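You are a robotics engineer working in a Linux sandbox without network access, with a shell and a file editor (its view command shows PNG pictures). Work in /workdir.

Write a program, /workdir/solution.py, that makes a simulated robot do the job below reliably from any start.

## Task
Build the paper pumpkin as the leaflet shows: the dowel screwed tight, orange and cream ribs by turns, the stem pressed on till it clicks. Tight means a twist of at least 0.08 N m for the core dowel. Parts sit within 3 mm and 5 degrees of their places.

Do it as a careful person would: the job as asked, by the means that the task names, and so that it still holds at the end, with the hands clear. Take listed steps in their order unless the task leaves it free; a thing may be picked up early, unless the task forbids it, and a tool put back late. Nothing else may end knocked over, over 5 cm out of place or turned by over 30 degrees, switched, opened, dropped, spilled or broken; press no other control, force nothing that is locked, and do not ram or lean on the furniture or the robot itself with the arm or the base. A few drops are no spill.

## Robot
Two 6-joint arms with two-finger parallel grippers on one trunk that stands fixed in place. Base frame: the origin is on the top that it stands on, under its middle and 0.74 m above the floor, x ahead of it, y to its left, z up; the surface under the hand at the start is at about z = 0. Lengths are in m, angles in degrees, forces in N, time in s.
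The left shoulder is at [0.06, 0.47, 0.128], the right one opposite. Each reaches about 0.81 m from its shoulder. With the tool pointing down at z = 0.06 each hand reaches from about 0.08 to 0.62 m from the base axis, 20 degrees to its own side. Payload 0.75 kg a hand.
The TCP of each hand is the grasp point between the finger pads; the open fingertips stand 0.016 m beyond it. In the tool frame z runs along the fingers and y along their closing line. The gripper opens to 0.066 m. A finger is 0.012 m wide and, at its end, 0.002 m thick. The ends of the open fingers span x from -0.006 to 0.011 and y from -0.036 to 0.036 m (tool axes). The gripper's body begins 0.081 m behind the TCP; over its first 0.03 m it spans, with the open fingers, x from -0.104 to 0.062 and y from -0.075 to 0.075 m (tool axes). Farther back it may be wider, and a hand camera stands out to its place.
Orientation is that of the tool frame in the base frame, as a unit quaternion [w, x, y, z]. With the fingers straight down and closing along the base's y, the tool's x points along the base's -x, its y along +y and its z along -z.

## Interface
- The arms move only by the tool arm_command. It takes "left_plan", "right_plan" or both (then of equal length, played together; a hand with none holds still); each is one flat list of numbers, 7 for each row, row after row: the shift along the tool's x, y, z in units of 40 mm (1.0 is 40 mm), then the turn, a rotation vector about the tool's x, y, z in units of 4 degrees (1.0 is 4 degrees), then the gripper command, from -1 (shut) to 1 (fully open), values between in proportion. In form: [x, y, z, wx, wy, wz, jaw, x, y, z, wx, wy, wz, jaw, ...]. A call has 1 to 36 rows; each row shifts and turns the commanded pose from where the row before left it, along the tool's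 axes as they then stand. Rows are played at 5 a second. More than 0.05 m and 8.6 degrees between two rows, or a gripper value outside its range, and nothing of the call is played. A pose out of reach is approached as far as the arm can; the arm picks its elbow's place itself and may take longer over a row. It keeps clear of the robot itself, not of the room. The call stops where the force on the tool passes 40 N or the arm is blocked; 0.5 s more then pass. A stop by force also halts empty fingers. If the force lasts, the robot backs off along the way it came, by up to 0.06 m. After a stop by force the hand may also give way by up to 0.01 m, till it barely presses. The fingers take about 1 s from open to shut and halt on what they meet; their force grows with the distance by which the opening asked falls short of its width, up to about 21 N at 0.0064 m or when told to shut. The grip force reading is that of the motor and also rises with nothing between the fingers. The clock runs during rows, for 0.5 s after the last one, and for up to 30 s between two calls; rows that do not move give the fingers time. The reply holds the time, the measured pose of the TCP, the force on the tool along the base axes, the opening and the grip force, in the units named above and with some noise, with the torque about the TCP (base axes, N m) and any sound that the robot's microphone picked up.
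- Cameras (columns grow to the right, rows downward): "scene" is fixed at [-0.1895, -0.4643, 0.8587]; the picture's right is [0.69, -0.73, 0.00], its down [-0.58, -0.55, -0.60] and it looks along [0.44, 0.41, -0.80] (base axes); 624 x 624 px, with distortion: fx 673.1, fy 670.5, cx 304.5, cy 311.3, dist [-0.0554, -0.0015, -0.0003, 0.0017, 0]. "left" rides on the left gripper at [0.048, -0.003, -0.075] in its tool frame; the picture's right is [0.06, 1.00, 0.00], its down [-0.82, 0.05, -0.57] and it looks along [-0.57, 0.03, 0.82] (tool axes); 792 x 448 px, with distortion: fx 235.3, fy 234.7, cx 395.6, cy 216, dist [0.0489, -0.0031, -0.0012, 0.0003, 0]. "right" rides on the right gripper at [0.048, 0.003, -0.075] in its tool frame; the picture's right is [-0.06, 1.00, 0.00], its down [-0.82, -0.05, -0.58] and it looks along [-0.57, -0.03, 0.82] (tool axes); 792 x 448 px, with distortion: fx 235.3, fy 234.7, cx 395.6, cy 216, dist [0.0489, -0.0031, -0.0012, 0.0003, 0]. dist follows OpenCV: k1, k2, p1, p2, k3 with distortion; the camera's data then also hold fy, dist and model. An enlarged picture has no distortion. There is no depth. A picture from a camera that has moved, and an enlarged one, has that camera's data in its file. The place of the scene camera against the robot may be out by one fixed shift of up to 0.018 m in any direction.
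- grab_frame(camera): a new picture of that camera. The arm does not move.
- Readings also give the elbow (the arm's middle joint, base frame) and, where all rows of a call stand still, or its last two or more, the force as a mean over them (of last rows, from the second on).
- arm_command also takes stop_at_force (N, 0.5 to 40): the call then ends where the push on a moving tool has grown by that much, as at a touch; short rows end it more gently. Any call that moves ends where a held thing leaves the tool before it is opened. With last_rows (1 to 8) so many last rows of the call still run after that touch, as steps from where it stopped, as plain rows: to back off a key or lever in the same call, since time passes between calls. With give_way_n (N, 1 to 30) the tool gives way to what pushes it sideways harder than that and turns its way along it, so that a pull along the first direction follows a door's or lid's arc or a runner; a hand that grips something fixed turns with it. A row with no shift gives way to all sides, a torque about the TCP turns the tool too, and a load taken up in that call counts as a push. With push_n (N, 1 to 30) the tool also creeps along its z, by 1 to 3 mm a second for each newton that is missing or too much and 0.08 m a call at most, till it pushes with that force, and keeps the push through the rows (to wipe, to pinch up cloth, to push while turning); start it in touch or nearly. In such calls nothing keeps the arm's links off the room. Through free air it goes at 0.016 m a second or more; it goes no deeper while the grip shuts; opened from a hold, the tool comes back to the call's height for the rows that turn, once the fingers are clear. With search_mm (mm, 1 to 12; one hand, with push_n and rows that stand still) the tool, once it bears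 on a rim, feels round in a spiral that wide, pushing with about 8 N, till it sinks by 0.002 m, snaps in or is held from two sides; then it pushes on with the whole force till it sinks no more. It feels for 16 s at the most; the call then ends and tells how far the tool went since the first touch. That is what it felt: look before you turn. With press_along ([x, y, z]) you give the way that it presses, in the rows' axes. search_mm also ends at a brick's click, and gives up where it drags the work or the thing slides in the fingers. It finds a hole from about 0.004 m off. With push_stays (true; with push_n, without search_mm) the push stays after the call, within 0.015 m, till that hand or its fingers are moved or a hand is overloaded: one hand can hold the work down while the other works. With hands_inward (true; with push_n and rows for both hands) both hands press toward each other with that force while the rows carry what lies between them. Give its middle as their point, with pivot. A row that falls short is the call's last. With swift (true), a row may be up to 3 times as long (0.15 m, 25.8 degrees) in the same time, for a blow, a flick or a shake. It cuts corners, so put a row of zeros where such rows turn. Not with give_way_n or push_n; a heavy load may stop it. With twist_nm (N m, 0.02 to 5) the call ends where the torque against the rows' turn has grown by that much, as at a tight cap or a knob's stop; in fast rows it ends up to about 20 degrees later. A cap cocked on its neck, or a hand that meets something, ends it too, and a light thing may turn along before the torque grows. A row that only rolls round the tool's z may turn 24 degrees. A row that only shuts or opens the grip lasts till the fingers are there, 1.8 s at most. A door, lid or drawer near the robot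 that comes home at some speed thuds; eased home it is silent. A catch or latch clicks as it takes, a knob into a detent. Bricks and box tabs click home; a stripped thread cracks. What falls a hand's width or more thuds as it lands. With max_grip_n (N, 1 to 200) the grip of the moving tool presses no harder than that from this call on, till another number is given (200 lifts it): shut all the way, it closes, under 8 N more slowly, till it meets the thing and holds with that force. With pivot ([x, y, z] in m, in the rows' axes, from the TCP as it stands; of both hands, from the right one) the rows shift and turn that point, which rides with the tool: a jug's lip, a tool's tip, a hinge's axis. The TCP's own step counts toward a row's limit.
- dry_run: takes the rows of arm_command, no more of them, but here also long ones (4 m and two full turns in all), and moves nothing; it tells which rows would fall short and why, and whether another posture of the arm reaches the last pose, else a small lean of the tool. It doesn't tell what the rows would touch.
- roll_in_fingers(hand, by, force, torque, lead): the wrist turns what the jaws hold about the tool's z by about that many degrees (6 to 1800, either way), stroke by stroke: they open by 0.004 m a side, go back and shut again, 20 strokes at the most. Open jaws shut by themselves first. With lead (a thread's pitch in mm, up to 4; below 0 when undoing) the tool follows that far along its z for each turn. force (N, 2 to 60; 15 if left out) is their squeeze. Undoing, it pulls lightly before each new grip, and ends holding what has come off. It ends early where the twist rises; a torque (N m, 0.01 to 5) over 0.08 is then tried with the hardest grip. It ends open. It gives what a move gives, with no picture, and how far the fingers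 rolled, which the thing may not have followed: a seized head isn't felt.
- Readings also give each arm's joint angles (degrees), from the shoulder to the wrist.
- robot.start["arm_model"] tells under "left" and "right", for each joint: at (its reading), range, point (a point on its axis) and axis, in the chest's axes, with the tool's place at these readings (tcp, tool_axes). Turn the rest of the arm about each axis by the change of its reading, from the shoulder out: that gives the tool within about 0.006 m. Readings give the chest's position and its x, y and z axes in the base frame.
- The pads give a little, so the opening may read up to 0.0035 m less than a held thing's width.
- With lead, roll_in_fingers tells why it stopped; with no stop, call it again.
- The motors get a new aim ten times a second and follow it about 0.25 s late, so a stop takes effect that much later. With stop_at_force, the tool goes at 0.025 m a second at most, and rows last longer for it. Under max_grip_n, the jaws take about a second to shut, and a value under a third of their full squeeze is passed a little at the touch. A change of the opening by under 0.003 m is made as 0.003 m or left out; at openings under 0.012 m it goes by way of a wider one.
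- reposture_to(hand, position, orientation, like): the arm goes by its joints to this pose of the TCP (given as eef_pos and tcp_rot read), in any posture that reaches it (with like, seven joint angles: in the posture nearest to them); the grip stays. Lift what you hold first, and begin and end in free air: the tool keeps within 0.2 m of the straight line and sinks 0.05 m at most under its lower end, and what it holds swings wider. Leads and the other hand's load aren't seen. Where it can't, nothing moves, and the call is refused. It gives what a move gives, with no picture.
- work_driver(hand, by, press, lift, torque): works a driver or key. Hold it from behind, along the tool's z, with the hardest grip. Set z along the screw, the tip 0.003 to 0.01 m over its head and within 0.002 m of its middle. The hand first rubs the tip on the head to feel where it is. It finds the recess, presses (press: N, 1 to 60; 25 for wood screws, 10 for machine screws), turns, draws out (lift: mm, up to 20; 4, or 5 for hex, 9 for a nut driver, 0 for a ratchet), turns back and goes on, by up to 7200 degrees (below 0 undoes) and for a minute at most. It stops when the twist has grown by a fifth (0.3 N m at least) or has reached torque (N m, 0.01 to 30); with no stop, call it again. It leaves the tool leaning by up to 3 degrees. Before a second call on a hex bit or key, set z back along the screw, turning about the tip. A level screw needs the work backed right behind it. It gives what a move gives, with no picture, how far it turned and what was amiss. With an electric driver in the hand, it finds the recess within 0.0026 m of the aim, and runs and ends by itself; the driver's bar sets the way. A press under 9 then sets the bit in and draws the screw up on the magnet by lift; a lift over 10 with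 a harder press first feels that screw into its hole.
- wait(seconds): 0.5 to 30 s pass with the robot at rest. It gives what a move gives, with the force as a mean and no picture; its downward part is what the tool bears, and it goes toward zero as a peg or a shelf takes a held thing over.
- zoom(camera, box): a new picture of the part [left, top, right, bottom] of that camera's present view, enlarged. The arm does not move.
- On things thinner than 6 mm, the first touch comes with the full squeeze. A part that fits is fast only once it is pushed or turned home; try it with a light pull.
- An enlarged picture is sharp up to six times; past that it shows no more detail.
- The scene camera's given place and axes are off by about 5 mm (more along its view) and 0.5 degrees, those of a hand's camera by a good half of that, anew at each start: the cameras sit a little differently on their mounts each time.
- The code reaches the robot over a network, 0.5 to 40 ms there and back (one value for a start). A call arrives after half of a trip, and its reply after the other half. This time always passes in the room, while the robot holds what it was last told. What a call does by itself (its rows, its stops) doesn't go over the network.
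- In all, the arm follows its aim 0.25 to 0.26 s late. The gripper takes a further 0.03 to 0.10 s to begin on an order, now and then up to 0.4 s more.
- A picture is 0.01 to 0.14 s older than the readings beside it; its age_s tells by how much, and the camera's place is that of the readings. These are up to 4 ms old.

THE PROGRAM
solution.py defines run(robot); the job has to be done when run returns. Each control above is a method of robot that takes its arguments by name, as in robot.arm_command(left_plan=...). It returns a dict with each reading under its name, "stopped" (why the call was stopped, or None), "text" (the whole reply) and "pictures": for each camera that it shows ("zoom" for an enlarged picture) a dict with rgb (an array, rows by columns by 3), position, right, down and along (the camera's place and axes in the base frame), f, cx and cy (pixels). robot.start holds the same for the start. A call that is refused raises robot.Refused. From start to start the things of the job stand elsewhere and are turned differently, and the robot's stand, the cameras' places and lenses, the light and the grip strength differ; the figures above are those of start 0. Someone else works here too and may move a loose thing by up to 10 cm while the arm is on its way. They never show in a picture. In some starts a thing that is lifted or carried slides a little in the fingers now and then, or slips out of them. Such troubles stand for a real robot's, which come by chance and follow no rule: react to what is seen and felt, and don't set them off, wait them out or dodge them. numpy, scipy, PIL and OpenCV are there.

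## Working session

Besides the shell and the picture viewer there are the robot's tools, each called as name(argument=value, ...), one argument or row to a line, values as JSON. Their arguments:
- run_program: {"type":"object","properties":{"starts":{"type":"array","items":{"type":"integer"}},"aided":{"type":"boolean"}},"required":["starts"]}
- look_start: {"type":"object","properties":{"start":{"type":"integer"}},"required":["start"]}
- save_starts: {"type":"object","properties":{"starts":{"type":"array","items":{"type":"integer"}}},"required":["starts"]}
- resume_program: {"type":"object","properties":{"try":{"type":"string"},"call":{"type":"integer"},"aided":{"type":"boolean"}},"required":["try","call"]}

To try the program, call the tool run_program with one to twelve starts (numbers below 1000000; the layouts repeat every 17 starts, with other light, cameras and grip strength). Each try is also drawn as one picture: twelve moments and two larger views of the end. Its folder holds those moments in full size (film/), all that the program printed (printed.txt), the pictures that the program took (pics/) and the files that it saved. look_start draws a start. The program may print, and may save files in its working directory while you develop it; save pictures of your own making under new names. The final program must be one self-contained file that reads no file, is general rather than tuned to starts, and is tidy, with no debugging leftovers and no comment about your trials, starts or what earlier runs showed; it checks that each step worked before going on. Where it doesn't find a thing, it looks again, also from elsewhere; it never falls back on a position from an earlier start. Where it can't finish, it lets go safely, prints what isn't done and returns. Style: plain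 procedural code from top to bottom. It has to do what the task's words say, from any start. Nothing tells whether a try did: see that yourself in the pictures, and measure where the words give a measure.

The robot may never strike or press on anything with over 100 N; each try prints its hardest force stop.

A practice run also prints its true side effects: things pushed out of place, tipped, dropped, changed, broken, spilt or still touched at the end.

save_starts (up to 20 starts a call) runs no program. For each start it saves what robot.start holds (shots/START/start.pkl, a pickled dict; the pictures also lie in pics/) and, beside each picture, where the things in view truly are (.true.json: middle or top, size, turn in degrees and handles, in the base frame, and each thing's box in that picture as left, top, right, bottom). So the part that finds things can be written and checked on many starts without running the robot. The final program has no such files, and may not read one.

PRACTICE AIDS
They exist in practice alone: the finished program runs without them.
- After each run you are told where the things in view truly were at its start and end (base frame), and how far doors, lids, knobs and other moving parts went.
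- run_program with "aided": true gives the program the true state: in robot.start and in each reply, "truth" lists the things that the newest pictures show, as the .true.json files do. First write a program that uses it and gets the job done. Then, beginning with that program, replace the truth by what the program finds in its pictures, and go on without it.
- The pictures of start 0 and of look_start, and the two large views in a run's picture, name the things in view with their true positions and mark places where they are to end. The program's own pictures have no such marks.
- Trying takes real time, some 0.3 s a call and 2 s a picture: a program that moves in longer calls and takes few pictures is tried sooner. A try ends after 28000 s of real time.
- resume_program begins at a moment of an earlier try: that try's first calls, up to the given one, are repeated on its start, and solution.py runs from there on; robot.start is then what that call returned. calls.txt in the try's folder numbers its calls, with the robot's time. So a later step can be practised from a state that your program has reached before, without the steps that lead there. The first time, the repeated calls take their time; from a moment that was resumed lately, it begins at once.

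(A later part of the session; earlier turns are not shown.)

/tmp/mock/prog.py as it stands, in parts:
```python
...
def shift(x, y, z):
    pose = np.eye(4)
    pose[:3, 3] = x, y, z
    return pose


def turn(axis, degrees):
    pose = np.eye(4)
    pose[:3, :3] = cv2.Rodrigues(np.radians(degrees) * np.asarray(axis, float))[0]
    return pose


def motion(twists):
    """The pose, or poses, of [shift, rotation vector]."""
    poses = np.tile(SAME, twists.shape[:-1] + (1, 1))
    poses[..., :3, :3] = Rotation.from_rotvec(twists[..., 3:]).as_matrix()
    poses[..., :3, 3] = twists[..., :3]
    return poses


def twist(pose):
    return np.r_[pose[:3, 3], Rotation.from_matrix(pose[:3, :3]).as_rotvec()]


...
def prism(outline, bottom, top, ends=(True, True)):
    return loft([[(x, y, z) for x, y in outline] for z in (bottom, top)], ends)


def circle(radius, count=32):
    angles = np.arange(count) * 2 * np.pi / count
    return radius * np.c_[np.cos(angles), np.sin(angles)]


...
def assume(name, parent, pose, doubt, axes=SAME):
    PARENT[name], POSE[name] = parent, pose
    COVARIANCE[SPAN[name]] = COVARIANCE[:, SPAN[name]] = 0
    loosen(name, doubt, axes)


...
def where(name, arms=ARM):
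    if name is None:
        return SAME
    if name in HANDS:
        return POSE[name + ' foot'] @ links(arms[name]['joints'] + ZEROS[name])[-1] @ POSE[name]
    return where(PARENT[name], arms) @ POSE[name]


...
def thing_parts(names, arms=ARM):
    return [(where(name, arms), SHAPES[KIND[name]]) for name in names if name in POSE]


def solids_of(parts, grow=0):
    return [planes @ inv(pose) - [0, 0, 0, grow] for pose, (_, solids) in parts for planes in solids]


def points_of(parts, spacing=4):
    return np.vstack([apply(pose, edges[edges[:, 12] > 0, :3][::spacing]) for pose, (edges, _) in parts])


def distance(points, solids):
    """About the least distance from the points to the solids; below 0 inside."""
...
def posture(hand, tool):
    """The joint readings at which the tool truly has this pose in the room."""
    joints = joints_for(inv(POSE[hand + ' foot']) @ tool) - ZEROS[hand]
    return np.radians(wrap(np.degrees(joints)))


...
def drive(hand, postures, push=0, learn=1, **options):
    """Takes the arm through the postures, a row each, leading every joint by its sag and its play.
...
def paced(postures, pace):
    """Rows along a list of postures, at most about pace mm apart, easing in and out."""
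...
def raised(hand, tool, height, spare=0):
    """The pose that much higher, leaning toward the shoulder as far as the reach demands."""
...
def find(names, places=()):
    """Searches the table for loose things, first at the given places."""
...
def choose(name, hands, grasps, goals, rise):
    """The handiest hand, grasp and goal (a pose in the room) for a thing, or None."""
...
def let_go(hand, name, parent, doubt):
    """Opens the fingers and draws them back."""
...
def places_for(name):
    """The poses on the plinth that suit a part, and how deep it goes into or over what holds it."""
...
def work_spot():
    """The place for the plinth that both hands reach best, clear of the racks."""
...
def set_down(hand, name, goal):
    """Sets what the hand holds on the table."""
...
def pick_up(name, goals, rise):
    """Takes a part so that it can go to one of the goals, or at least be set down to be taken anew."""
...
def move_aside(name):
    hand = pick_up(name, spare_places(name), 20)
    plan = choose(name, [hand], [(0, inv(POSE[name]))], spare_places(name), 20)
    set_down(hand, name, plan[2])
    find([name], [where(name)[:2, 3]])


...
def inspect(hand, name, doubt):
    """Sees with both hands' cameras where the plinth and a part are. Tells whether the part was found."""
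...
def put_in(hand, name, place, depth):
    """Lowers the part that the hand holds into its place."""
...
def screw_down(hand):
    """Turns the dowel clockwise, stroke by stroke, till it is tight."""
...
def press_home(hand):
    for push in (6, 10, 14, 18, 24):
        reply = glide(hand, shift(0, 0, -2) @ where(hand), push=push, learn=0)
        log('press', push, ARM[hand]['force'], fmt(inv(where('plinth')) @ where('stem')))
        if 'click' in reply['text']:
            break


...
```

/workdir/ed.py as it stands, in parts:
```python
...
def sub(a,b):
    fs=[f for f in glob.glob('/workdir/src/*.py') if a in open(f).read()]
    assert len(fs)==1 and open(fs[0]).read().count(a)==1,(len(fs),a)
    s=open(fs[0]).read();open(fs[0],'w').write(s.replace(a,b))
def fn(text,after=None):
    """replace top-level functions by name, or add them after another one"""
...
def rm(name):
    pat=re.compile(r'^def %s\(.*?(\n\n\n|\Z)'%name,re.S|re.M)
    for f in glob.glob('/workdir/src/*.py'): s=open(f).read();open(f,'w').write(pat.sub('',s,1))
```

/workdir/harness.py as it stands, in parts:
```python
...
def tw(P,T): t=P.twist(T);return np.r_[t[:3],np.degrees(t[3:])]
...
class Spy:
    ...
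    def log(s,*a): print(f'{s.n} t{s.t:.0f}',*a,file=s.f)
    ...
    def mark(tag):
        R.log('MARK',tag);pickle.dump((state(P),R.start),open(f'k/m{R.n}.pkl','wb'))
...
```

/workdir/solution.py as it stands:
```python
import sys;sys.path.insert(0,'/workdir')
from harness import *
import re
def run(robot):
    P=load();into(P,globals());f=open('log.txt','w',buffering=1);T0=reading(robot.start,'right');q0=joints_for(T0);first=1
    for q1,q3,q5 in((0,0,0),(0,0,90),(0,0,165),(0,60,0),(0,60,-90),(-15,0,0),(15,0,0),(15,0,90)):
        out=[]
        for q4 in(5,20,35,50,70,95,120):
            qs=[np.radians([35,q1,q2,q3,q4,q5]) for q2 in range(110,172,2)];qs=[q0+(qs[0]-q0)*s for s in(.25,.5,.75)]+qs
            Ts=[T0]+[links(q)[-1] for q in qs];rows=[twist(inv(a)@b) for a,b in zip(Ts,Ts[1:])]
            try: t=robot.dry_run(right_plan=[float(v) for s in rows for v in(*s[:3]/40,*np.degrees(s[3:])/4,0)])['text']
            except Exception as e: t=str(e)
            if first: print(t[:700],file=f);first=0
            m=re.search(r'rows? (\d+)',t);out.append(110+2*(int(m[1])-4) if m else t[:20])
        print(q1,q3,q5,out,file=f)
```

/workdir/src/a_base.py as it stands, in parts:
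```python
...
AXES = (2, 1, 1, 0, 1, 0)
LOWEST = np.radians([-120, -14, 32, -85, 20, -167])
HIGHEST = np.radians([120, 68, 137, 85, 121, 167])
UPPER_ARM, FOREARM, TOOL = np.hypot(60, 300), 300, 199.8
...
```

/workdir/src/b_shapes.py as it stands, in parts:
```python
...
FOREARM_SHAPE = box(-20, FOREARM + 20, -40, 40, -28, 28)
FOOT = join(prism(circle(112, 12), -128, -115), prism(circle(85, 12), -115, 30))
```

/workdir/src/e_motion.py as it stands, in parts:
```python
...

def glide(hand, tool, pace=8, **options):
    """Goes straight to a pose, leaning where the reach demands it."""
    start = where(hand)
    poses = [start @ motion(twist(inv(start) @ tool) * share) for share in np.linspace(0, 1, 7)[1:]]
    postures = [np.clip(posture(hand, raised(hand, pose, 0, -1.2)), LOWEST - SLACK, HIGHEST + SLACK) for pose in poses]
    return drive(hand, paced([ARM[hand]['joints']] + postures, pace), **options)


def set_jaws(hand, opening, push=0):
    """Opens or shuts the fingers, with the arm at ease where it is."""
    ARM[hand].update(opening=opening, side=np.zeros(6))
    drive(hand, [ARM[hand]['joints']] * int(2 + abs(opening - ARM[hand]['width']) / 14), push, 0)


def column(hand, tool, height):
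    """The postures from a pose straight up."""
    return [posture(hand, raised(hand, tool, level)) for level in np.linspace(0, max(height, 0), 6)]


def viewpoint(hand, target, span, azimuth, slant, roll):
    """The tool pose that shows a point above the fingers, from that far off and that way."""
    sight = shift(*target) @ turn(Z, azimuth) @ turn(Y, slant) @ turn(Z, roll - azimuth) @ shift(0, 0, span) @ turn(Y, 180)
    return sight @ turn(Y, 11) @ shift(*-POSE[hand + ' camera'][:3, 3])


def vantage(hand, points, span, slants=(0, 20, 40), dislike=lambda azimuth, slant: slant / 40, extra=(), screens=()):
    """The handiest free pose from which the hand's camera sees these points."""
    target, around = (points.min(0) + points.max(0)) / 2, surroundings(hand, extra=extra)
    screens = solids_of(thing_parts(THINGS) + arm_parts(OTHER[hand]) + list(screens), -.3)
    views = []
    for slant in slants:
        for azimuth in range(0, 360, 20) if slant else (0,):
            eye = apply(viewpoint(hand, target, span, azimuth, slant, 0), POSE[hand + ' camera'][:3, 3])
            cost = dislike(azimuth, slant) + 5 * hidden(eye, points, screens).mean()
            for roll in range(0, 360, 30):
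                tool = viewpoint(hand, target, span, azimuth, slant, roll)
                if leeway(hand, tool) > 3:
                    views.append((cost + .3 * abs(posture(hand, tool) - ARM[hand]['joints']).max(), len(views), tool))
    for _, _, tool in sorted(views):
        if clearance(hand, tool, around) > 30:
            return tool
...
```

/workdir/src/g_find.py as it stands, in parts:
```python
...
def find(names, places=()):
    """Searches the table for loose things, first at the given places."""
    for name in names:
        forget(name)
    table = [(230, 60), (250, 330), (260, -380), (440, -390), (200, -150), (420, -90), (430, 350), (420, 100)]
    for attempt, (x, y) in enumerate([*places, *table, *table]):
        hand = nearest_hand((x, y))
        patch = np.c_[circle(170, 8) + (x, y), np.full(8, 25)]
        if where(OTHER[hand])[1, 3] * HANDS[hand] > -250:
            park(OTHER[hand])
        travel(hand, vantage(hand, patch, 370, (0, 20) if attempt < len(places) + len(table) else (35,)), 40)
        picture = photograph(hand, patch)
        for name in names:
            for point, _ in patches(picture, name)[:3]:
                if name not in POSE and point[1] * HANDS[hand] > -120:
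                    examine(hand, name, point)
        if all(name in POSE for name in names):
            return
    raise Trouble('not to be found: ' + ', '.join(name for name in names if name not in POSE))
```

```bash
cd /workdir && cat src/i_job.py src/z_run.py harness.py dry.py sol_full.py ed.py
```

```text
# ---------------------------------------------------------------- building

STEPS = ['dowel', *RIBS['left'], *RIBS['right'], 'crown', *LEAVES, 'stem']
PIN_TOP = PLINTH_TOP + DOWEL


def places_for(name):
    """The poses on the plinth that suit a part, and how deep it goes into or over what holds it."""
    def yaw(part):
        return bearing(POSE[part][:, 0])

    if name == 'dowel':
        return [shift(0, 0, PLINTH_TOP + 3) @ turn(Z, angle) for angle in range(0, 360, 15)], STUD - 3
    if KIND[name] == 'rib':
        taken = [yaw(part) for part in children('plinth') if KIND[part] == 'rib' and part != name]
        angles = range(36 * (name in RIBS['right']), 360, 72)
        return [shift(0, 0, PLINTH_TOP) @ turn(Z, angle) for angle in angles
                if all(abs(wrap(angle - other)) > 18 for other in taken)], TAB
    level = PLINTH_TOP + SHOULDER + RING * ['crown', *LEAVES, 'stem'].index(name)
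    if name == LEAVES[1]:
        angles = [yaw(LEAVES[0]) - wrap(yaw(LEAVES[0]) - 37, 72) - 126]
    else:
        angles = {'crown': range(0, 360, 36), 'leaf': range(37, 360, 72), 'stem': range(0, 360, 15)}[KIND[name]]
    return [shift(0, 0, level) @ turn(Z, angle) for angle in angles], PIN_TOP - level


def work_spot():
    """The place for the plinth that both hands reach best, clear of the racks."""
    boards = points_of(thing_parts(['left rack', 'right rack']))[:, :2]
    ribs = points_of(thing_parts([name for name in STEPS[:11] if PARENT.get(name) != 'plinth'] + ['pole']))[:, :2]

    def cost(spot):
        crowding = max(0, 78 - norm(boards - spot, axis=1).min()) + max(0, 112 - norm(ribs - spot, axis=1).min())
        return max(norm(POSE[hand + ' foot'][:2, 3] - spot) for hand in HANDS) + 5 * crowding

    return np.array(min([(x, y) for x in range(215, 260, 5) for y in range(-50, 41, 5)], key=cost))


def spare_places(name):
    """Upright poses for a part on free spots of the table, away from where the pumpkin is built."""
    others = points_of(thing_parts(set(THINGS) - {name}))[:, :2]
    solids, middle = solids_of(thing_parts(set(THINGS) - {name})), work_spot()
    spots = [np.array([x, y]) for x in range(70, 200, 25) for y in range(-250, 251, 25)]
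    rooms = [(min(norm(others - spot, axis=1).min(), norm(spot - middle) - 100), *spot) for spot in spots
             if distance(np.r_[spot, 5][None], solids) > 0]
    best = [max(room for room in rooms if room[2] * side > 0) for side in (1, -1)]
    return [shift(x, y, 0) @ turn(Z, yaw) for _, x, y in best for yaw in range(0, 360, 20)]


def set_down(hand, name, goal):
    """Sets what the hand holds on the table."""
    make_way(hand, goal[:3, 3])
    tool = goal @ inv(POSE[name])
    travel(hand, raised(hand, tool, 20), 20)
    glide(hand, tool, 5, learn=0, push=2)
    let_go(hand, name, None, (3, 3, 1, 2, 2, 3))


def move_plinth():
    """Brings the plinth to where both hands reach it."""
    for _ in range(5):
        spot = work_spot()
        for name in ('crown', *LEAVES, 'stem'):
            if PARENT[name] is None and norm(cloud(name)[:, :2] - spot, axis=1).min() < 125:
                move_aside(name)
        if norm(where('plinth')[:2, 3] - spot) < 12:
            return
        goals = [shift(*spot, 0) @ turn(Z, bearing(where('plinth')[:, 0]) + angle) for angle in (0, -20, 20)]
        plan = choose('plinth', HANDS, grasps_of('plinth'), goals[:1], 20) or choose('plinth', HANDS, grasps_of('plinth'), goals, 20)
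        if not plan:
            raise Trouble('the plinth is out of reach')
        hand, grasp, goal = plan
        if take(hand, 'plinth', grasp):
            lift(hand, 15)
            set_down(hand, 'plinth', goal)
            assume('plinth', None, goal, on_table(4, 3))
            if refit('plinth', [close_up(hand, 'plinth')], on_table(3, 2)):
                continue
        find_plinth()
    raise Trouble('the plinth does not stay in place')


def find_plinth():
    before = where('plinth')
    hand = nearest_hand(before[:3, 3])
    ARM[hand]['opening'] = 66
    make_way(hand, before[:3, 3])
    travel(hand, vantage(hand, cloud('plinth'), 330))
    assume('plinth', None, shift(*before[:2, 3], 0) @ turn(Z, bearing(before[:, 0])), on_table(50, 8))
    track(photograph(hand), 'plinth', .6)


def pick_up(name, goals, rise):
    """Takes a part so that it can go to one of the goals, or at least be set down to be taken anew."""
    for _ in range(4):
        if name not in POSE:
            find([name], [LINK['last seen']])
        LINK['last seen'] = where(name)[:2, 3]
        plan = choose(name, HANDS, grasps_of(name), goals, rise) or choose(name, HANDS, grasps_of(name), spare_places(name), 20)
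        if not plan:
            raise Trouble(f'the {name} is out of reach')
        hand, grasp, _ = plan
        log('plan', name, hand, tw(grasp), np.degrees(posture(hand, where(name) @ grasp)).round())
        if take(hand, name, grasp):
            log('taken', name, ARM[hand]['width'], tw(POSE[name] @ grasp))
            if holding(hand, name):
                lift(hand, 28)
                return hand
            let_go(hand, name, None, np.zeros(6))
        forget(name)
    raise Trouble(f'the {name} cannot be taken')


def move_aside(name):
    hand = pick_up(name, spare_places(name), 20)
    plan = choose(name, [hand], [(0, inv(POSE[name]))], spare_places(name), 20)
    set_down(hand, name, plan[2])
    find([name], [where(name)[:2, 3]])


def watch(hand, name, place):
    """Brings the idle hand to where it sees a part go into its place from the side."""
    plinth, shape = where('plinth'), SHAPES[KIND[name]]
    pose = plinth @ shift(0, 0, 18) @ place
    side = HANDS[hand]
    keep_out = [(plinth, prism(circle(165, 12), 0, 600)),
                (shift(*plinth[:3, 3]), box(-300, 400, *sorted((50 * side, -400 * side)), 0, 600))]
    points = points_of([(pose, shape)], 1)

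    def dislike(azimuth, slant):
        edge_on = np.cos(np.radians(azimuth - bearing(pose[:, 0]))) ** 4 if KIND[name] == 'rib' else 0
        return 2 * edge_on + (70 - slant) / 30

    screens = hand_parts(pose @ inv(POSE[name]), WIDTH[KIND[name]])
    tool = vantage(hand, points[::len(points) // 30 + 1], 340, (45, 55, 65), dislike, keep_out, screens)
    if abs(posture(hand, tool) - ARM[hand]['joints']).max() > .25:
        ARM[hand]['opening'] = 66
        travel(hand, tool, 40)


def inspect(hand, name, doubt):
    """Sees with both hands' cameras where the plinth and a part are. Tells whether the part was found."""
    pictures = [close_up(eye, 'plinth', name) for eye in (OTHER[hand], hand)]
    if not refit('plinth', pictures, on_table(2, 2), scales=(1, 4)):
        raise Trouble('the plinth is not where it was')
    if KIND[name] not in ('rib', 'dowel'):
        pictures = [close_up(eye, name) for eye in (OTHER[hand], hand)]
    return refit(name, pictures, doubt, fingers_from(name) if PARENT[name] == hand else SAME)


def put_in(hand, name, place, depth):
    """Lowers the part that the hand holds into its place."""
    lead = [37.5, 0, -TAB] if KIND[name] == 'rib' else [0, 0, 0]

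    def above(height, outward=0):
        return where('plinth') @ place @ shift(outward * (KIND[name] == 'rib'), 0, height) @ inv(POSE[name])

    def offset():
        return apply(inv(where('plinth') @ place) @ where(name), lead) - lead

    def check(share=1):
        before = POSE[name]
        if not holding(hand, name) or not inspect(hand, name, np.multiply(SLIP, share)):
            raise Trouble(f'the {name} is not in the fingers as it was')
        if norm(twist(POSE[name] @ inv(before)) * [1, 1, 1, 50, 50, 50]) > 2.5: log('slip', tw(POSE[name] @ inv(before)))

    watch(OTHER[hand], name, place)
    around = surroundings(hand)
    outward = max((15, 25, 35, 45), key=lambda step: room_along(hand, column(hand, above(depth + 25, step), 130), around))
    travel(hand, raised(hand, above(depth + 25, outward), 0))
    check()
    for _ in range(6):
        glide(hand, above(depth + 16, 3))
        check(.4)
        glide(hand, above(depth + 6), 5)
        hover = offset()
        if norm(offset()[:2]) > 2.2:
            log('hover', hover)
            continue
        for sunk in (4.5, 7.5):
            glide(hand, above(depth - sunk), 4, learn=0)
            log('in', hover, offset(), ARM[hand]['force'])
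            if offset()[2] < depth - 2.2:
                glide(hand, above(-1), 5, learn=0, push=1)
                check(.4)
                log('seat', offset(), tw(inv(where('plinth') @ place) @ where(name))[3:], ARM[hand]['force'])
                return
        glide(hand, above(depth + 26), learn=.5)
    raise Trouble(f'the {name} does not go in')


def screw_down(hand):
    """Turns the dowel clockwise, stroke by stroke, till it is tight."""
    def posture_at(roll):
        axis = shift(*where('plinth')[:2, 3], PLINTH_TOP + 79)
        postures = [posture(hand, axis @ pinch([0, 0, 0], yaw) @ shift(2, 0, 0)) for yaw in range(0, 360, 3)]
        return min(postures, key=lambda joints: abs(np.degrees(joints[5]) - roll))

    def roll_to(joints, step, **options):
        count = int(np.degrees(abs(joints - ARM[hand]['joints'])[5]) / step) + 2
        drive(hand, np.linspace(ARM[hand]['joints'], joints, count + 1)[1:], **options)

    for stroke in range(7):
        set_jaws(hand, 36)
        assume('dowel', 'plinth', shift(0, 0, PLINTH_TOP + 1.5), np.zeros(6))
        loosen('plinth', on_table(1, 6))
        inspect(hand, 'dowel', (.2, .2, 2, .4, .4, 0))
        log('stroke', stroke, tw(POSE['dowel']), fmt(where('plinth')))
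        roll_to(posture_at(-160), 8)
        set_jaws(hand, 0)
        set_jaws(hand, 0, 7)
        try:
            roll_to(posture_at(135), 8, push=7, learn=0, twist_nm=.09)
        except Trouble as trouble:
            log('stop at', np.degrees(ARM[hand]['joints'][5]), ARM[hand]['torque'], ARM[hand]['force'])
            roll_to(ARM[hand]['joints'] + np.radians([0, 0, 0, 0, 0, 25]), 3, push=10, learn=0)
            log('torque', ARM[hand]['torque'] * 100, ARM[hand]['force'])
            if stroke > 1:
                break
    mark('screwed')


def press_home(hand):
    for push in (6, 10, 14, 18, 24):
        reply = glide(hand, shift(0, 0, -2) @ where(hand), push=push, learn=0)
        log('press', push, ARM[hand]['force'], fmt(inv(where('plinth')) @ where('stem')))
        if 'click' in reply['text']:
            break


def mount(name):
    places, depth = places_for(name)
    hand = pick_up(name, [where('plinth') @ place for place in places], depth + 12)
    mark('held ' + name)
    plan = choose(name, [hand], [(0, inv(POSE[name]))], [where('plinth') @ place for place in places], depth + 8)
    place = inv(where('plinth')) @ plan[2]
    put_in(hand, name, place, depth)
    mark('in ' + name)
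    if name == 'dowel':
        screw_down(hand)
    if name == 'stem':
        press_home(hand)
    let_go(hand, name, 'plinth', np.zeros(6))
    log('RESULT', name, inspect(hand, name, (.7, .7, 1.5, 2, 1, 1)), tw(inv(place) @ POSE[name]))
    mark('done ' + name)


def run(robot):
    begin(robot)
    park('right')
    for hand in HANDS:
        calibrate(hand)
        park(hand)
    edge = points_of(thing_parts(['left rack', 'right rack']))[:, 0].max()
    assume('leaflet', None, shift(edge + 20, 0, 0), np.zeros(6))
    LINK['floor'] = 0
    mark('cal')
    find(['crown', *LEAVES, 'stem'])
    mark('found')
    build(['plinth'] * 3 + STEPS)


def build(names):
    for name in names:
        try:
            move_plinth() if name == 'plinth' else mount(name)
        except Trouble as trouble:
            log('TROUBLE', name, trouble, fmt(where(name)) if name in POSE else '')
            mark('trouble')
            for hand in HANDS:
                for held in children(hand):
                    log('width', ARM[hand]['width'])
                    photograph(hand), photograph(OTHER[hand])
                    let_go(hand, held, None, np.zeros(6))
                    if held != 'plinth':
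                        forget(held)
            find_plinth()
"""development harness: builds the program from src/, logs and draws"""
import os
for k in('OMP_NUM_THREADS','OPENBLAS_NUM_THREADS'):os.environ[k]='1'
import sys,glob,types,pickle,time,copy,traceback,numpy as np,cv2
cv2.setNumThreads(1)
np.set_printoptions(precision=2,suppress=True,linewidth=200)
def source(): return ''.join(open(f).read() for f in sorted(glob.glob('/workdir/src/*.py')))
def load(src=None):
    P=types.ModuleType('P');P.SRC=src or source();exec(compile(P.SRC,'prog.py','exec'),P.__dict__);return P
def fmt(P,T): return f"[{T[0,3]:.1f} {T[1,3]:.1f} {T[2,3]:.1f} | yaw {P.bearing(T[:3,0]):.1f} tilt {P.tilt(T):.1f}]"
def tw(P,T): t=P.twist(T);return np.r_[t[:3],np.degrees(t[3:])]
def state(P): return copy.deepcopy(dict(POSE=P.POSE,PARENT=P.PARENT,ZEROS=P.ZEROS,ARM=P.ARM,COV=P.COVARIANCE,LINK={k:v for k,v in P.LINK.items() if k!='robot'},rng=P.RANDOM.bit_generator.state))
def restore(P,s):
    s=copy.deepcopy(s)
    for k in('POSE','PARENT','ZEROS','ARM'): getattr(P,k).clear();getattr(P,k).update(s[k])
    n=min(len(s['COV']),len(P.COVARIANCE));P.COVARIANCE[:]=0;P.COVARIANCE[:n,:n]=s['COV'][:n,:n];P.LINK.update(s['LINK']);P.RANDOM.bit_generator.state=s['rng']
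def base(p): return np.clip(p['rgb'][...,::-1]*(215/np.percentile(p['rgb'],97)),0,255).astype(np.uint8).copy()
def dots(P,p,name,im,col,most=400):
    E=P.outline_in(p,name,most);V=P.inv(P.where(p['camera'],p['arms']))@P.where(name,p['arms'])
    for u in P.pixels(p,P.apply(V,E[:,:3])): cv2.circle(im,(int(u[0]*16),int(u[1]*16)),10,col,-1,cv2.LINE_AA,4)
    return len(E)
class Spy:
    def __init__(s,robot,P,n=0): s.r=robot;s.P=P;s.n=n;s.start=robot.start;s.Refused=robot.Refused;s.t=0;s.truth={};s.f=open('log.txt','w',buffering=1);s.last=None
    def log(s,*a): print(f'{s.n} t{s.t:.0f}',*a,file=s.f)
    def __getattr__(s,name):
        def f(**a):
            s.n+=1
            try: r=getattr(s.r,name)(**a)
            except Exception as e: s.log('REFUSED',name,e);raise
            s.t=r.get('time',s.t);s.last=r
            if r.get('truth'): s.truth=r['truth']
            if name!='zoom':
                x=[l for l in r['text'].split('\n') if not l.startswith(('time:','left_','right_','chest ','left joints','right joints'))]
                if x: s.log('TEXT',name,' / '.join(x))
            return r
        return f
def attach(robot,n=0):
    P=load();open('prog.py','w').write(P.SRC);R=Spy(robot,P,n);P.log=R.log;P.fmt=lambda T:fmt(P,T);P.tw=lambda T:tw(P,T)
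    for d in('o','k'):os.makedirs(d,exist_ok=True)
    ph,trk=P.photograph,P.track
    def photograph(*a,**k):
        p=ph(*a,**k);p['id']=R.n
        pickle.dump(({k:p[k] for k in('f','cx','cy','eye','arms')},cv2.imencode('.jpg',p['rgb'],[1,96,cv2.IMWRITE_JPEG_SAMPLING_FACTOR,cv2.IMWRITE_JPEG_SAMPLING_FACTOR_444])[1],state(P)),open(f'k/p{R.n}.pkl','wb'));return p
    def track(p,name,*a,**k):
        im=p.setdefault('im',base(p));dots(P,p,name,im,(255,0,255),100);T=P.inv(P.where(p['camera'],p['arms']))@P.where(name,p['arms']);t=time.process_time()
        q=trk(p,name,*a,**k);t=time.process_time()-t;n=dots(P,p,name,im,(0,255,255))
        cv2.putText(im,str(p['id']),(3,15),0,.55,(0,0,255),2);cv2.imwrite(f'o/{p["id"]}.jpg',im)
        R.log('track',p['id'],p['eye'],name,'none' if q is None else f'{q:.2f}',n,tw(P,P.inv(T)@P.inv(P.where(p['camera'],p['arms']))@P.where(name,p['arms'])),f'{t:.1f}s');return q
    P.photograph,P.track=photograph,track
    def mark(tag):
        R.log('MARK',tag);pickle.dump((state(P),R.start),open(f'k/m{R.n}.pkl','wb'))
    P.mark=mark
    return P,R
def resume(robot,run,n):
    P,R=attach(robot,n);s,R.start=pickle.load(open(f'/workdir/runs/{run}/k/m{n}.pkl','rb'));restore(P,s);P.LINK['robot']=R;return P,R
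def picture(P,run,n,st=True):
    p,j,s=pickle.load(open(glob.glob(f'/workdir/runs/{run}/k/p{n}.pkl')[0],'rb'))
    if st:restore(P,s)
    p['rgb']=cv2.imdecode(j,1);p['id']=n;p.setdefault('eye',p.get('hand'));return P.develop(p)
def report(P):
    for h in P.HANDS: P.log(h,'zeros',np.degrees(P.ZEROS[h]),'foot',tw(P,P.inv(P.shoulder(h))@P.POSE[h+' foot']),'cam',P.POSE[h+' camera'][:3,3],'sd',np.sqrt(np.diag(P.COVARIANCE)[P.SPAN[h+' camera']][:3]))
    for n in P.THINGS[:-2]:
        if n in P.POSE and not(P.KIND[n]=='rib' and 'rack' in str(P.PARENT[n])): P.log(n,P.PARENT[n],fmt(P,P.where(n)))
def into(P,g): g.update({k:v for k,v in P.__dict__.items() if k!='run' and k[0]!='_'})
def truth(R,key,near=None):
    c=[t for t in R.truth if key in t['name']]
    if near is not None and c: c=[min(c,key=lambda t:np.linalg.norm(np.array(t['centre'])*1e3-near))]
    return [([round(1e3*x) for x in t['centre']],t['yaw'],t['tilt']) for t in c]
def adopt(P):
    for h in P.HANDS:
        a=P.ARM[h];q=a['joints'];w=P.joints_for(a['aim']);a.update(goal=q,wish=q+P.softness(q)[0],bias=w-q-P.softness(q)[0],slack=np.zeros(6))
"""planning dry run on the true layouts: dry.py starts..."""
from mock import *
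import json
def layout(P,n):
    T={}
    for f in glob.glob(f'/workdir/shots/{n}/pics/*.true.json'):
        for t in json.load(open(f))['things']: T[t['name'],tuple(t['centre'])]=t
    g=lambda k:[t for t in T.values() if k in t['name']];c=lambda t:np.array(t['centre'])*1e3
    t=g('plinth')[0];P.POSE['plinth']=P.shift(*c(t)[:2],0)@P.turn(P.Z,t['yaw'])
    for h,k in(('left','orange'),('right','cream')):
        P.stock_rack(h);r=g(k);P.POSE[h+' rack']=P.shift(*np.mean([c(t) for t in r],0)[:2],0)@P.turn(P.Z,r[0]['yaw'])@P.shift(-52*P.HANDS[h],0,0)
    racks=P.solids_of(P.thing_parts(['left rack','right rack']));out={}
    for name,t,mid in[('crown',g('crown')[0],(0,0,4)),('stem',g('stem')[0],(0,0,17))]+[(l,t,(28,0,4)) for l,t in zip(P.LEAVES,g('pumpkin leaf'))]:
        C=[P.shift(*c(t))@P.turn(P.Z,a)@P.turn(P.Y,t['tilt'])@P.turn(P.Z,t['yaw']-a)@P.shift(*-np.array(mid)) for a in range(0,360,15)]
        if name=='stem' and t['tilt']>45: C=[min(C,key=lambda T:abs(P.wrap(P.bearing(T[:,2])-{0:-110,9:-30}[n])))]
        out[name]=max(C,key=lambda T:P.distance(P.points_of([(T,P.SHAPES[P.KIND[name]])],1),racks+[np.array([[0,0,1.,0]])]))
    return out
def setup(n):
    m=Mock(n);P,R=attach(m);P.begin(R);P.LINK['floor']=0;true=layout(P,n);rng=np.random.default_rng(n+int(os.environ.get('SEED',0)))
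    for h in P.HANDS: P.ZEROS[h]=np.radians(rng.normal(0,[1.3,.5,.4,3.5,2,3.5]));P.POSE[h+' foot']=P.POSE[h+' foot']@P.shift(*rng.normal(0,3,3))
    P.assume('leaflet',None,P.shift(P.points_of(P.thing_parts(['left rack','right rack']))[:,0].max()+20,0,0),np.zeros(6))
    for k,T in true.items():P.assume(k,None,T,np.zeros(6))
    P.photograph=lambda *a,**k:None;P.refit=lambda *a,**k:True;P.holding=lambda *a:True;P.find=lambda *a:None;P.mark=lambda *a:None
    return m,P,R
if __name__=='__main__':
  for n in map(int,sys.argv[1:]):
    os.makedirs(f'/workdir/runs/dry_{n}',exist_ok=True);os.chdir(f'/workdir/runs/dry_{n}');t=time.process_time()
    try:
        m,P,R=setup(n);P.screw_down=lambda h:None;P.press_home=lambda h:None
        for h in P.HANDS:P.park(h)
        P.move_plinth()
        for name in (P.STEPS if not os.environ.get('ONLY') else os.environ['ONLY'].split(',')):P.mount(name)
        print(n,'ok',round(m.t),'cpu',round(time.process_time()-t),P.where('plinth')[:2,3].round(),flush=True)
    except Exception as e: print(n,repr(e),[f'{f.name}:{f.lineno}' for f in traceback.extract_tb(e.__traceback__)[1:]],locals().get('name'),flush=True)
import sys;sys.path.insert(0,'/workdir')
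from harness import *
def run(robot):
    P,R=attach(robot)
    try: P.run(R)
    except Exception: R.log(traceback.format_exc())
    report(P)
import glob,re
def sub(a,b):
    fs=[f for f in glob.glob('/workdir/src/*.py') if a in open(f).read()]
    assert len(fs)==1 and open(fs[0]).read().count(a)==1,(len(fs),a)
    s=open(fs[0]).read();open(fs[0],'w').write(s.replace(a,b))
def fn(text,after=None):
    """replace top-level functions by name, or add them after another one"""
    for t in re.split(r'\n\n\n(?=def )',text.strip('\n')):
        name=re.match(r'def (\w+)',t)[1]
        for key in(name,after):
            pat=re.compile(r'^def %s\(.*?(?=\n\n\n|\n*\Z)'%key,re.S|re.M)
            fs=[f for f in glob.glob('/workdir/src/*.py') if pat.search(open(f).read())]
            if fs:
                s=open(fs[0]).read();open(fs[0],'w').write(pat.sub(lambda m:t if key==name else m[0]+'\n\n\n'+t,s,1));break
        else: raise Exception('where to put '+name)
        after=name
def rm(name):
    pat=re.compile(r'^def %s\(.*?(\n\n\n|\Z)'%name,re.S|re.M)
    for f in glob.glob('/workdir/src/*.py'): s=open(f).read();open(f,'w').write(pat.sub('',s,1))
```

View /workdir/start0/pics/000_scene.png

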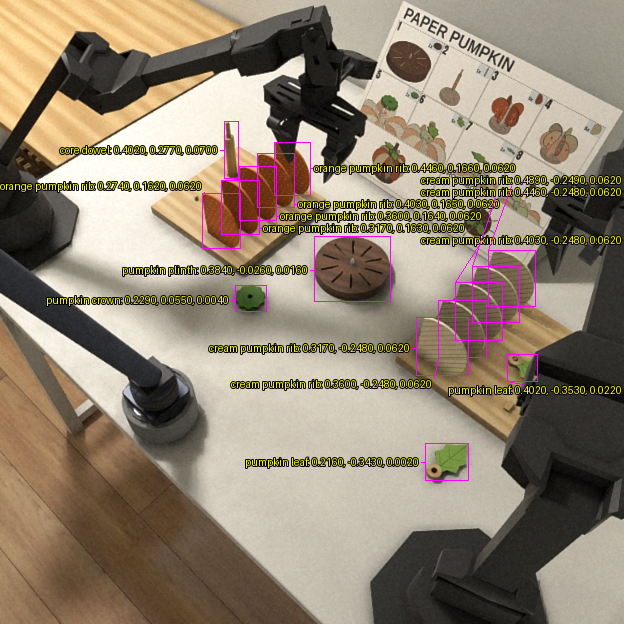

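```bash
cd /workdir && cat mock.py lg.py show.py && ls && ls shots && cat shots/0/pics/*scene.true.json | head -c 2500
```

```text
"""kinematic mock robot for dry runs: python3 mock.py runs solution.py in /tmp/mock"""
from harness import *
class Mock:
    class Refused(Exception):pass
    def __init__(s,start=0):
        s.K=K=load();s.start=pickle.load(open(f'/workdir/shots/{start}/start.pkl','rb'));s.T={h:K.reading(s.start,h) for h in K.HANDS};s.w=dict(left=66,right=66);s.t=0;s.stop=lambda h:0;s.each=lambda h,q:0
    def reply(s,text=''):
        K=s.K;r=dict(time=s.t,text=text,stopped=None,pictures={})
        for h in K.HANDS:
            T=K.shoulder(h)@s.T[h]
            r.update({h+'_eef_pos':T[:3,3]/1e3,h+'_tcp_rot':np.roll(K.Rotation.from_matrix(T[:3,:3]).as_quat(),1),h+'_gripper_width':s.w[h]/1e3,h+'_ft_force':[0,0,0],h+'_ft_torque':[0,0,0],h+'_joint angles':[0]*7,h+'_grip_force':0})
        return r
    def arm_command(s,**a):
        K=s.K;text=''
        for h in K.HANDS:
            if h+'_plan' not in a:continue
            rows=np.reshape(a[h+'_plan'],(-1,7));assert len(rows)<=36
            for r in rows:
                assert K.norm(r[:3])*40<=50 and K.norm(r[3:6])*4<=(24 if not abs(r[:5]).any() else 8.6)
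                s.T[h]=s.T[h]@K.motion(np.r_[r[:3]*40,np.radians(r[3:6]*4)]);q=K.joints_for(s.T[h]);d=np.degrees(q);s.w[h]=max((r[6]+1)*33,s.stop(h));s.each(h,q)
                if d[2]<28.5 or d[2]>140 or d[4]>127 or abs(d[5])>175: text='out of reach '+str(d.round())
        s.t+=.5+.2*len(rows);return s.reply(text)
    def reposture_to(s,**a): return s.reply()
    def wait(s,seconds): return s.reply()
if __name__=='__main__':
    os.makedirs('/tmp/mock',exist_ok=True);os.chdir('/tmp/mock');import runpy;m=Mock();runpy.run_path('/workdir/solution.py')['run'](m);print('ok',m.t)
# lg.py run [from] [to] : compact log
import sys,re,glob
for d in sorted(glob.glob('/workdir/runs/'+sys.argv[1])):
    print('==',d.split('/')[-1]);a=int(sys.argv[2]) if len(sys.argv)>2 else 0;b=int(sys.argv[3]) if len(sys.argv)>3 else 1e9
    L=open(d+'/log.txt').read().split('\n');n=0;tr=[]
    if a<0: a+=max(int(m[1]) for l in L if (m:=re.match(r'(\d+) t\d',l)))
    for l in L:
        m=re.match(r'(\d+) t\d+ ',l)
        if m:n=int(m[1])
        if not a<=n<=b or not l.strip() or l.strip()[0] in'~^':continue
        m=re.match(r'\d+ t\d+ track (\d+) (\w)\w+ (.*?) (none|[\d.]+) \d+ \[',l)
        if m: tr.append(f"{m[1]+m[2]+':' if not tr or m[1]!=last else ''}{m[3][:2]}{m[4][2:] if m[4][0]=='0' else m[4][0]}");last=m[1];continue
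        if tr:print('   ',' '.join(tr));tr=[]
        l=re.sub(r'( / )?(hardest press[^/]*|stops so far: \d+|; the commanded pose is now the measured one)','',l)
        if l.endswith('arm_command ') or ' zeros ' in l:continue
        l=re.sub(r'(\d\.\d)\d+',r'\1',l);l=re.sub(r' +',' ',l).replace('[ ','[').replace(' ]',']').replace('. ',' ').replace('.]',']')
        print(l[:230])
    if tr:print('   ',' '.join(tr))
# show.py run cols scale ids... (raw pictures; id with suffix o = overlay)
from harness import *
os.system('rm -f v/a.png');run,cols,sc=sys.argv[1],int(sys.argv[2]),float(sys.argv[3]);ims=[]
for a in sys.argv[4:]:
    if '_' in a: run=a;continue
    d=glob.glob(f'runs/{run}')[0]
    if a.endswith('o') and os.path.exists(f'{d}/o/{a[:-1]}.jpg'): im=cv2.imread(f'{d}/o/{a[:-1]}.jpg')
    else: a=a.rstrip('o');im=base({'rgb':cv2.imdecode(pickle.load(open(f'{d}/k/p{a}.pkl','rb'))[1],1)});cv2.putText(im,a,(3,15),0,.55,(0,0,255),2)
    im=cv2.resize(im,(448,448),interpolation=cv2.INTER_AREA) if im.shape[0]>500 else im;im=cv2.copyMakeBorder(im,0,9,0,400,0)[:448,:792]
    ims.append(cv2.resize(im,None,fx=sc,fy=sc,interpolation=cv2.INTER_AREA))
while len(ims)%cols:ims.append(ims[0]*0)
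if os.path.exists('v/a.png'):os.remove('v/a.png')
cv2.imwrite('v/a.png',np.vstack([np.hstack(ims[i:i+cols]) for i in range(0,len(ims),cols)]))
__pycache__
an1.py
an10.py
an11.py
an12.py
an13.py
an14.py
an15.py
an16.py
an17.py
an18.py
an19.py
an2.py
an20.py
an21.py
an22.py
an3.py
an4.py
an5.py
an6.py
an7.py
an8.py
an9.py
cam.py
dev.py
dry.py
ed.py
exp_insert.py
harness.py
kin.py
lg.py
mock.py
models.py
mont.py
pics
plot.py
runs
shots
show.py
sol_full.py
solution.py
src
src_old1
src_old2
start0
t1.py
v
vis.py
0
1
10
11
12
13
14
15
16
2
3
4
5
6
7
8
9
{"time_s": 0.0, "things": [{"name": "pumpkin plinth", "centre": [0.384, -0.026, 0.016], "size": [0.124, 0.124, 0.032], "yaw": -70.0, "tilt": 0, "foot_top_z": [0.0, 0.032], "box": [314, 236, 390, 301]}, {"name": "orange pumpkin rib", "centre": [0.274, 0.162, 0.062], "size": [0.079, 0.003, 0.114], "yaw": -89.0, "tilt": 0, "foot_top_z": [0.005, 0.119], "box": [202, 193, 240, 248]}, {"name": "cream pumpkin rib", "centre": [0.317, -0.248, 0.062], "size": [0.079, 0.003, 0.114], "yaw": -90.0, "tilt": 0, "foot_top_z": [0.005, 0.119], "box": [416, 317, 468, 375]}, {"name": "orange pumpkin rib", "centre": [0.317, 0.163, 0.062], "size": [0.079, 0.003, 0.114], "yaw": -89.0, "tilt": 0, "foot_top_z": [0.005, 0.119], "box": [221, 180, 259, 234]}, {"name": "cream pumpkin rib", "centre": [0.36, -0.248, 0.062], "size": [0.079, 0.003, 0.114], "yaw": -90.0, "tilt": 0, "foot_top_z": [0.005, 0.119], "box": [438, 300, 486, 357]}, {"name": "orange pumpkin rib", "centre": [0.36, 0.164, 0.062], "size": [0.079, 0.003, 0.114], "yaw": -89.0, "tilt": 0, "foot_top_z": [0.005, 0.119], "box": [239, 166, 276, 220]}, {"name": "cream pumpkin rib", "centre": [0.403, -0.248, 0.062], "size": [0.079, 0.003, 0.114], "yaw": -90.0, "tilt": 0, "foot_top_z": [0.005, 0.119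], "box": [455, 282, 502, 340]}, {"name": "orange pumpkin rib", "centre": [0.403, 0.165, 0.062], "size": [0.079, 0.003, 0.114], "yaw": -89.0, "tilt": 0, "foot_top_z": [0.005, 0.119], "box": [257, 153, 294, 207]}, {"name": "cream pumpkin rib", "centre": [0.446, -0.248, 0.062], "size": [0.079, 0.003, 0.114], "yaw": -90.0, "tilt": 0, "foot_top_z": [0.005, 0.119], "box": [472, 266, 519, 322]}, {"name": "orange pumpkin rib", "centre": [0.446, 0.166, 0.062], "size": [0.079, 0.003, 0.114], "yaw": -89.0, "tilt": 0, "foot_top_z": [0.005, 0.119], "box": [274, 142, 310, 195]}, {"name": "cream pumpkin rib", "centre": [0.489, -0.249, 0.062], "size": [0.079, 0.003, 0.114], "yaw": -90.0, "tilt": 0, "foot_top_z": [0.005, 0.119], "box": [488, 250, 535, 306]}, {"name": "pumpkin crown", "centre": [0.229, 0.055, 0.004], "size": [0.049, 0.049, 0.008], "yaw": -142.0, "tilt": 0, "foot_top_z": [0.0, 0.008], "box": [235, 285, 266, 311]}, {"name": "pumpkin leaf", "centre": [0.216, -0.343, 0.002], "size": [0.077, 0.04, 0.008], "yaw": -9.0, "tilt": 5, "foot_top_z": [-0.005, 0.01], "box": [425, 443, 468, 480]}, {"name": "pumpkin leaf", "centre": [0.402, -0.353, 0.022], "size": [0.077, 0.04, 0.008], "yaw": -90.0, "tilt": 0, "foot_top_z": [0.018, 0.026], "box": [5
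```

```bash
cd /workdir && cat > /tmp/e.py <<'EOF'
import sys;sys.path.insert(0,'/workdir')
from ed import *
sub("LOWEST = np.radians([-120, -14, 32, -85, 20, -167])","LOWEST = np.radians([-120, -14, 32, -85, 14, -167])")
sub("HIGHEST = np.radians([120, 68, 137, 85, 121, 167])","HIGHEST = np.radians([120, 68, 150, 85, 121, 167])")
sub("prism(circle(85, 12), -115, 30))","prism(circle(85, 12), -115, -85), prism(circle(122, 16), -85, 30))")
fn('''
def within_limits(hand, tool):
    return np.clip(posture(hand, tool), LOWEST - SLACK, HIGHEST + SLACK)
''','posture')
fn('''
def glide(hand, tool, pace=8, **options):
    """Goes straight to a pose, leaning where the reach demands it."""
    start = where(hand)
    poses = [start @ motion(twist(inv(start) @ tool) * share) for share in np.linspace(0, 1, 7)[1:]]
    postures = [within_limits(hand, raised(hand, pose, 0, -1.2)) for pose in poses]
    return drive(hand, paced([ARM[hand]['joints']] + postures, pace), **options)


def column(hand, tool, height):
    """The postures from a pose straight up."""
    return [within_limits(hand, raised(hand, tool, level)) for level in np.linspace(0, max(height, 0), 6)]


def spare_places(name):
    """Upright poses for a part on free spots of the table, away from where the pumpkin is built."""
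    others = points_of(thing_parts(set(THINGS) - {name}))[:, :2]
    solids, middle = solids_of(thing_parts(set(THINGS) - {name})), work_spot()
    spots = [np.array([x, y]) for x in range(60, 200, 20) for y in range(-180, 181, 20)]
    rooms = [(min(norm(others - spot, axis=1).min(), norm(spot - middle) - 100), *spot) for spot in spots
             if distance(np.r_[spot, 5][None], solids) > 0]
    best = [max(room for room in rooms if room[2] * side > 0) for side in (1, -1)]
    return [shift(x, y, 0) @ turn(Z, yaw) for _, x, y in best for yaw in range(0, 360, 20)]


def mount(name):
    places, depth = places_for(name)
    for _ in range(3):
        goals = [where('plinth') @ place for place in places]
        hand = pick_up(name, goals, depth + 12)
        mark('held ' + name)
        plan = choose(name, [hand], [(0, inv(POSE[name]))], goals, depth + 8)
        if plan:
            break
        put_aside(hand, name)
    place = inv(where('plinth')) @ plan[2]
    put_in(hand, name, place, depth)
    mark('in ' + name)
    if name == 'dowel':
        screw_down(hand)
    if name == 'stem':
        press_home(hand)
    let_go(hand, name, 'plinth', np.zeros(6))
    log('RESULT', name, inspect(hand, name, (.7, .7, 1.5, 2, 1, 1)), tw(inv(place) @ POSE[name]))
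    mark('done ' + name)


def put_aside(hand, name):
    log('aside', name)
    plan = choose(name, [hand], [(0, inv(POSE[name]))], spare_places(name), 20)
    set_down(hand, name, plan[2])
    find([name], [where(name)[:2, 3]])
''')
rm('move_aside')
sub("move_aside(name)","put_aside(pick_up(name, spare_places(name), 20), name)")
fn('''
def place_leaflet():
    """The leaflet stands behind the racks, and behind or beside all that has been found."""
    points = points_of(thing_parts(THINGS[:-2]))
    line = max(points_of(thing_parts(['left rack', 'right rack']))[:, 0].max() + 20,
               points[abs(points[:, 1] + 60) < 170, 0].max() + 12)
    beside = points[(points[:, 0] > line - 12) & (points[:, 1] < 0), 1]
    assume('leaflet', None, shift(line, beside.max(initial=-315) + 315, 0), np.zeros(6))
''','nearest_hand')
sub("""    edge = points_of(thing_parts(['left rack', 'right rack']))[:, 0].max()
    assume('leaflet', None, shift(edge + 20, 0, 0), np.zeros(6))
""","    place_leaflet()\n")
sub("""        if all(name in POSE for name in names):
            return
""","""        if all(name in POSE for name in names):
            return place_leaflet()
""")
EOF
python3 /tmp/e.py && sed -i 's/d\[2\]>140/d[2]>153/' mock.py && sed -i "s/    P.photograph=lambda/    P.place_leaflet();P.photograph=lambda/" dry.py && (timeout 560 python3 dry.py 0 1 2 3 4 5 6 7 8 > /tmp/d1 & timeout 560 python3 dry.py 9 10 11 12 13 14 15 16 > /tmp/d2; wait; cat /tmp/d1 /tmp/d2)
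```

```text
0 Trouble('the right hand has no free way') ['mount:1413', 'pick_up:1289', 'take:1147', 'travel:734'] stem
1 Trouble('the leaf 1 is out of reach') ['mount:1413', 'pick_up:1286'] leaf 1
2 ok 425 cpu 32 [215.   0.]
3 Trouble('the leaf 1 is out of reach') ['mount:1413', 'pick_up:1286'] leaf 1
4 ok 490 cpu 24 [215.   0.]
5 ok 442 cpu 27 [215.  -5.]
6 Trouble('the leaf 2 is out of reach') ['mount:1413', 'pick_up:1286'] leaf 2
7 ok 465 cpu 21 [215. -10.]
8 ok 530 cpu 31 [215.   0.]
9 ok 469 cpu 30 [215.   0.]
10 ok 473 cpu 31 [215.   0.]
11 Trouble('the right hand has no free way') ['mount:1420', 'put_in:1348', 'travel:734'] leaf 1
12 Trouble('the leaf 1 is out of reach') ['mount:1413', 'pick_up:1286'] leaf 1
13 Trouble('the crown is out of reach') ['mount:1413', 'pick_up:1286'] crown
14 Trouble('the cream rib 1 is out of reach') ['mount:1413', 'pick_up:1286'] cream rib 1
15 Trouble('the orange rib 1 does not go in') ['mount:1420', 'put_in:1367'] orange rib 1
16 ok 474 cpu 25 [215.   0.]
```

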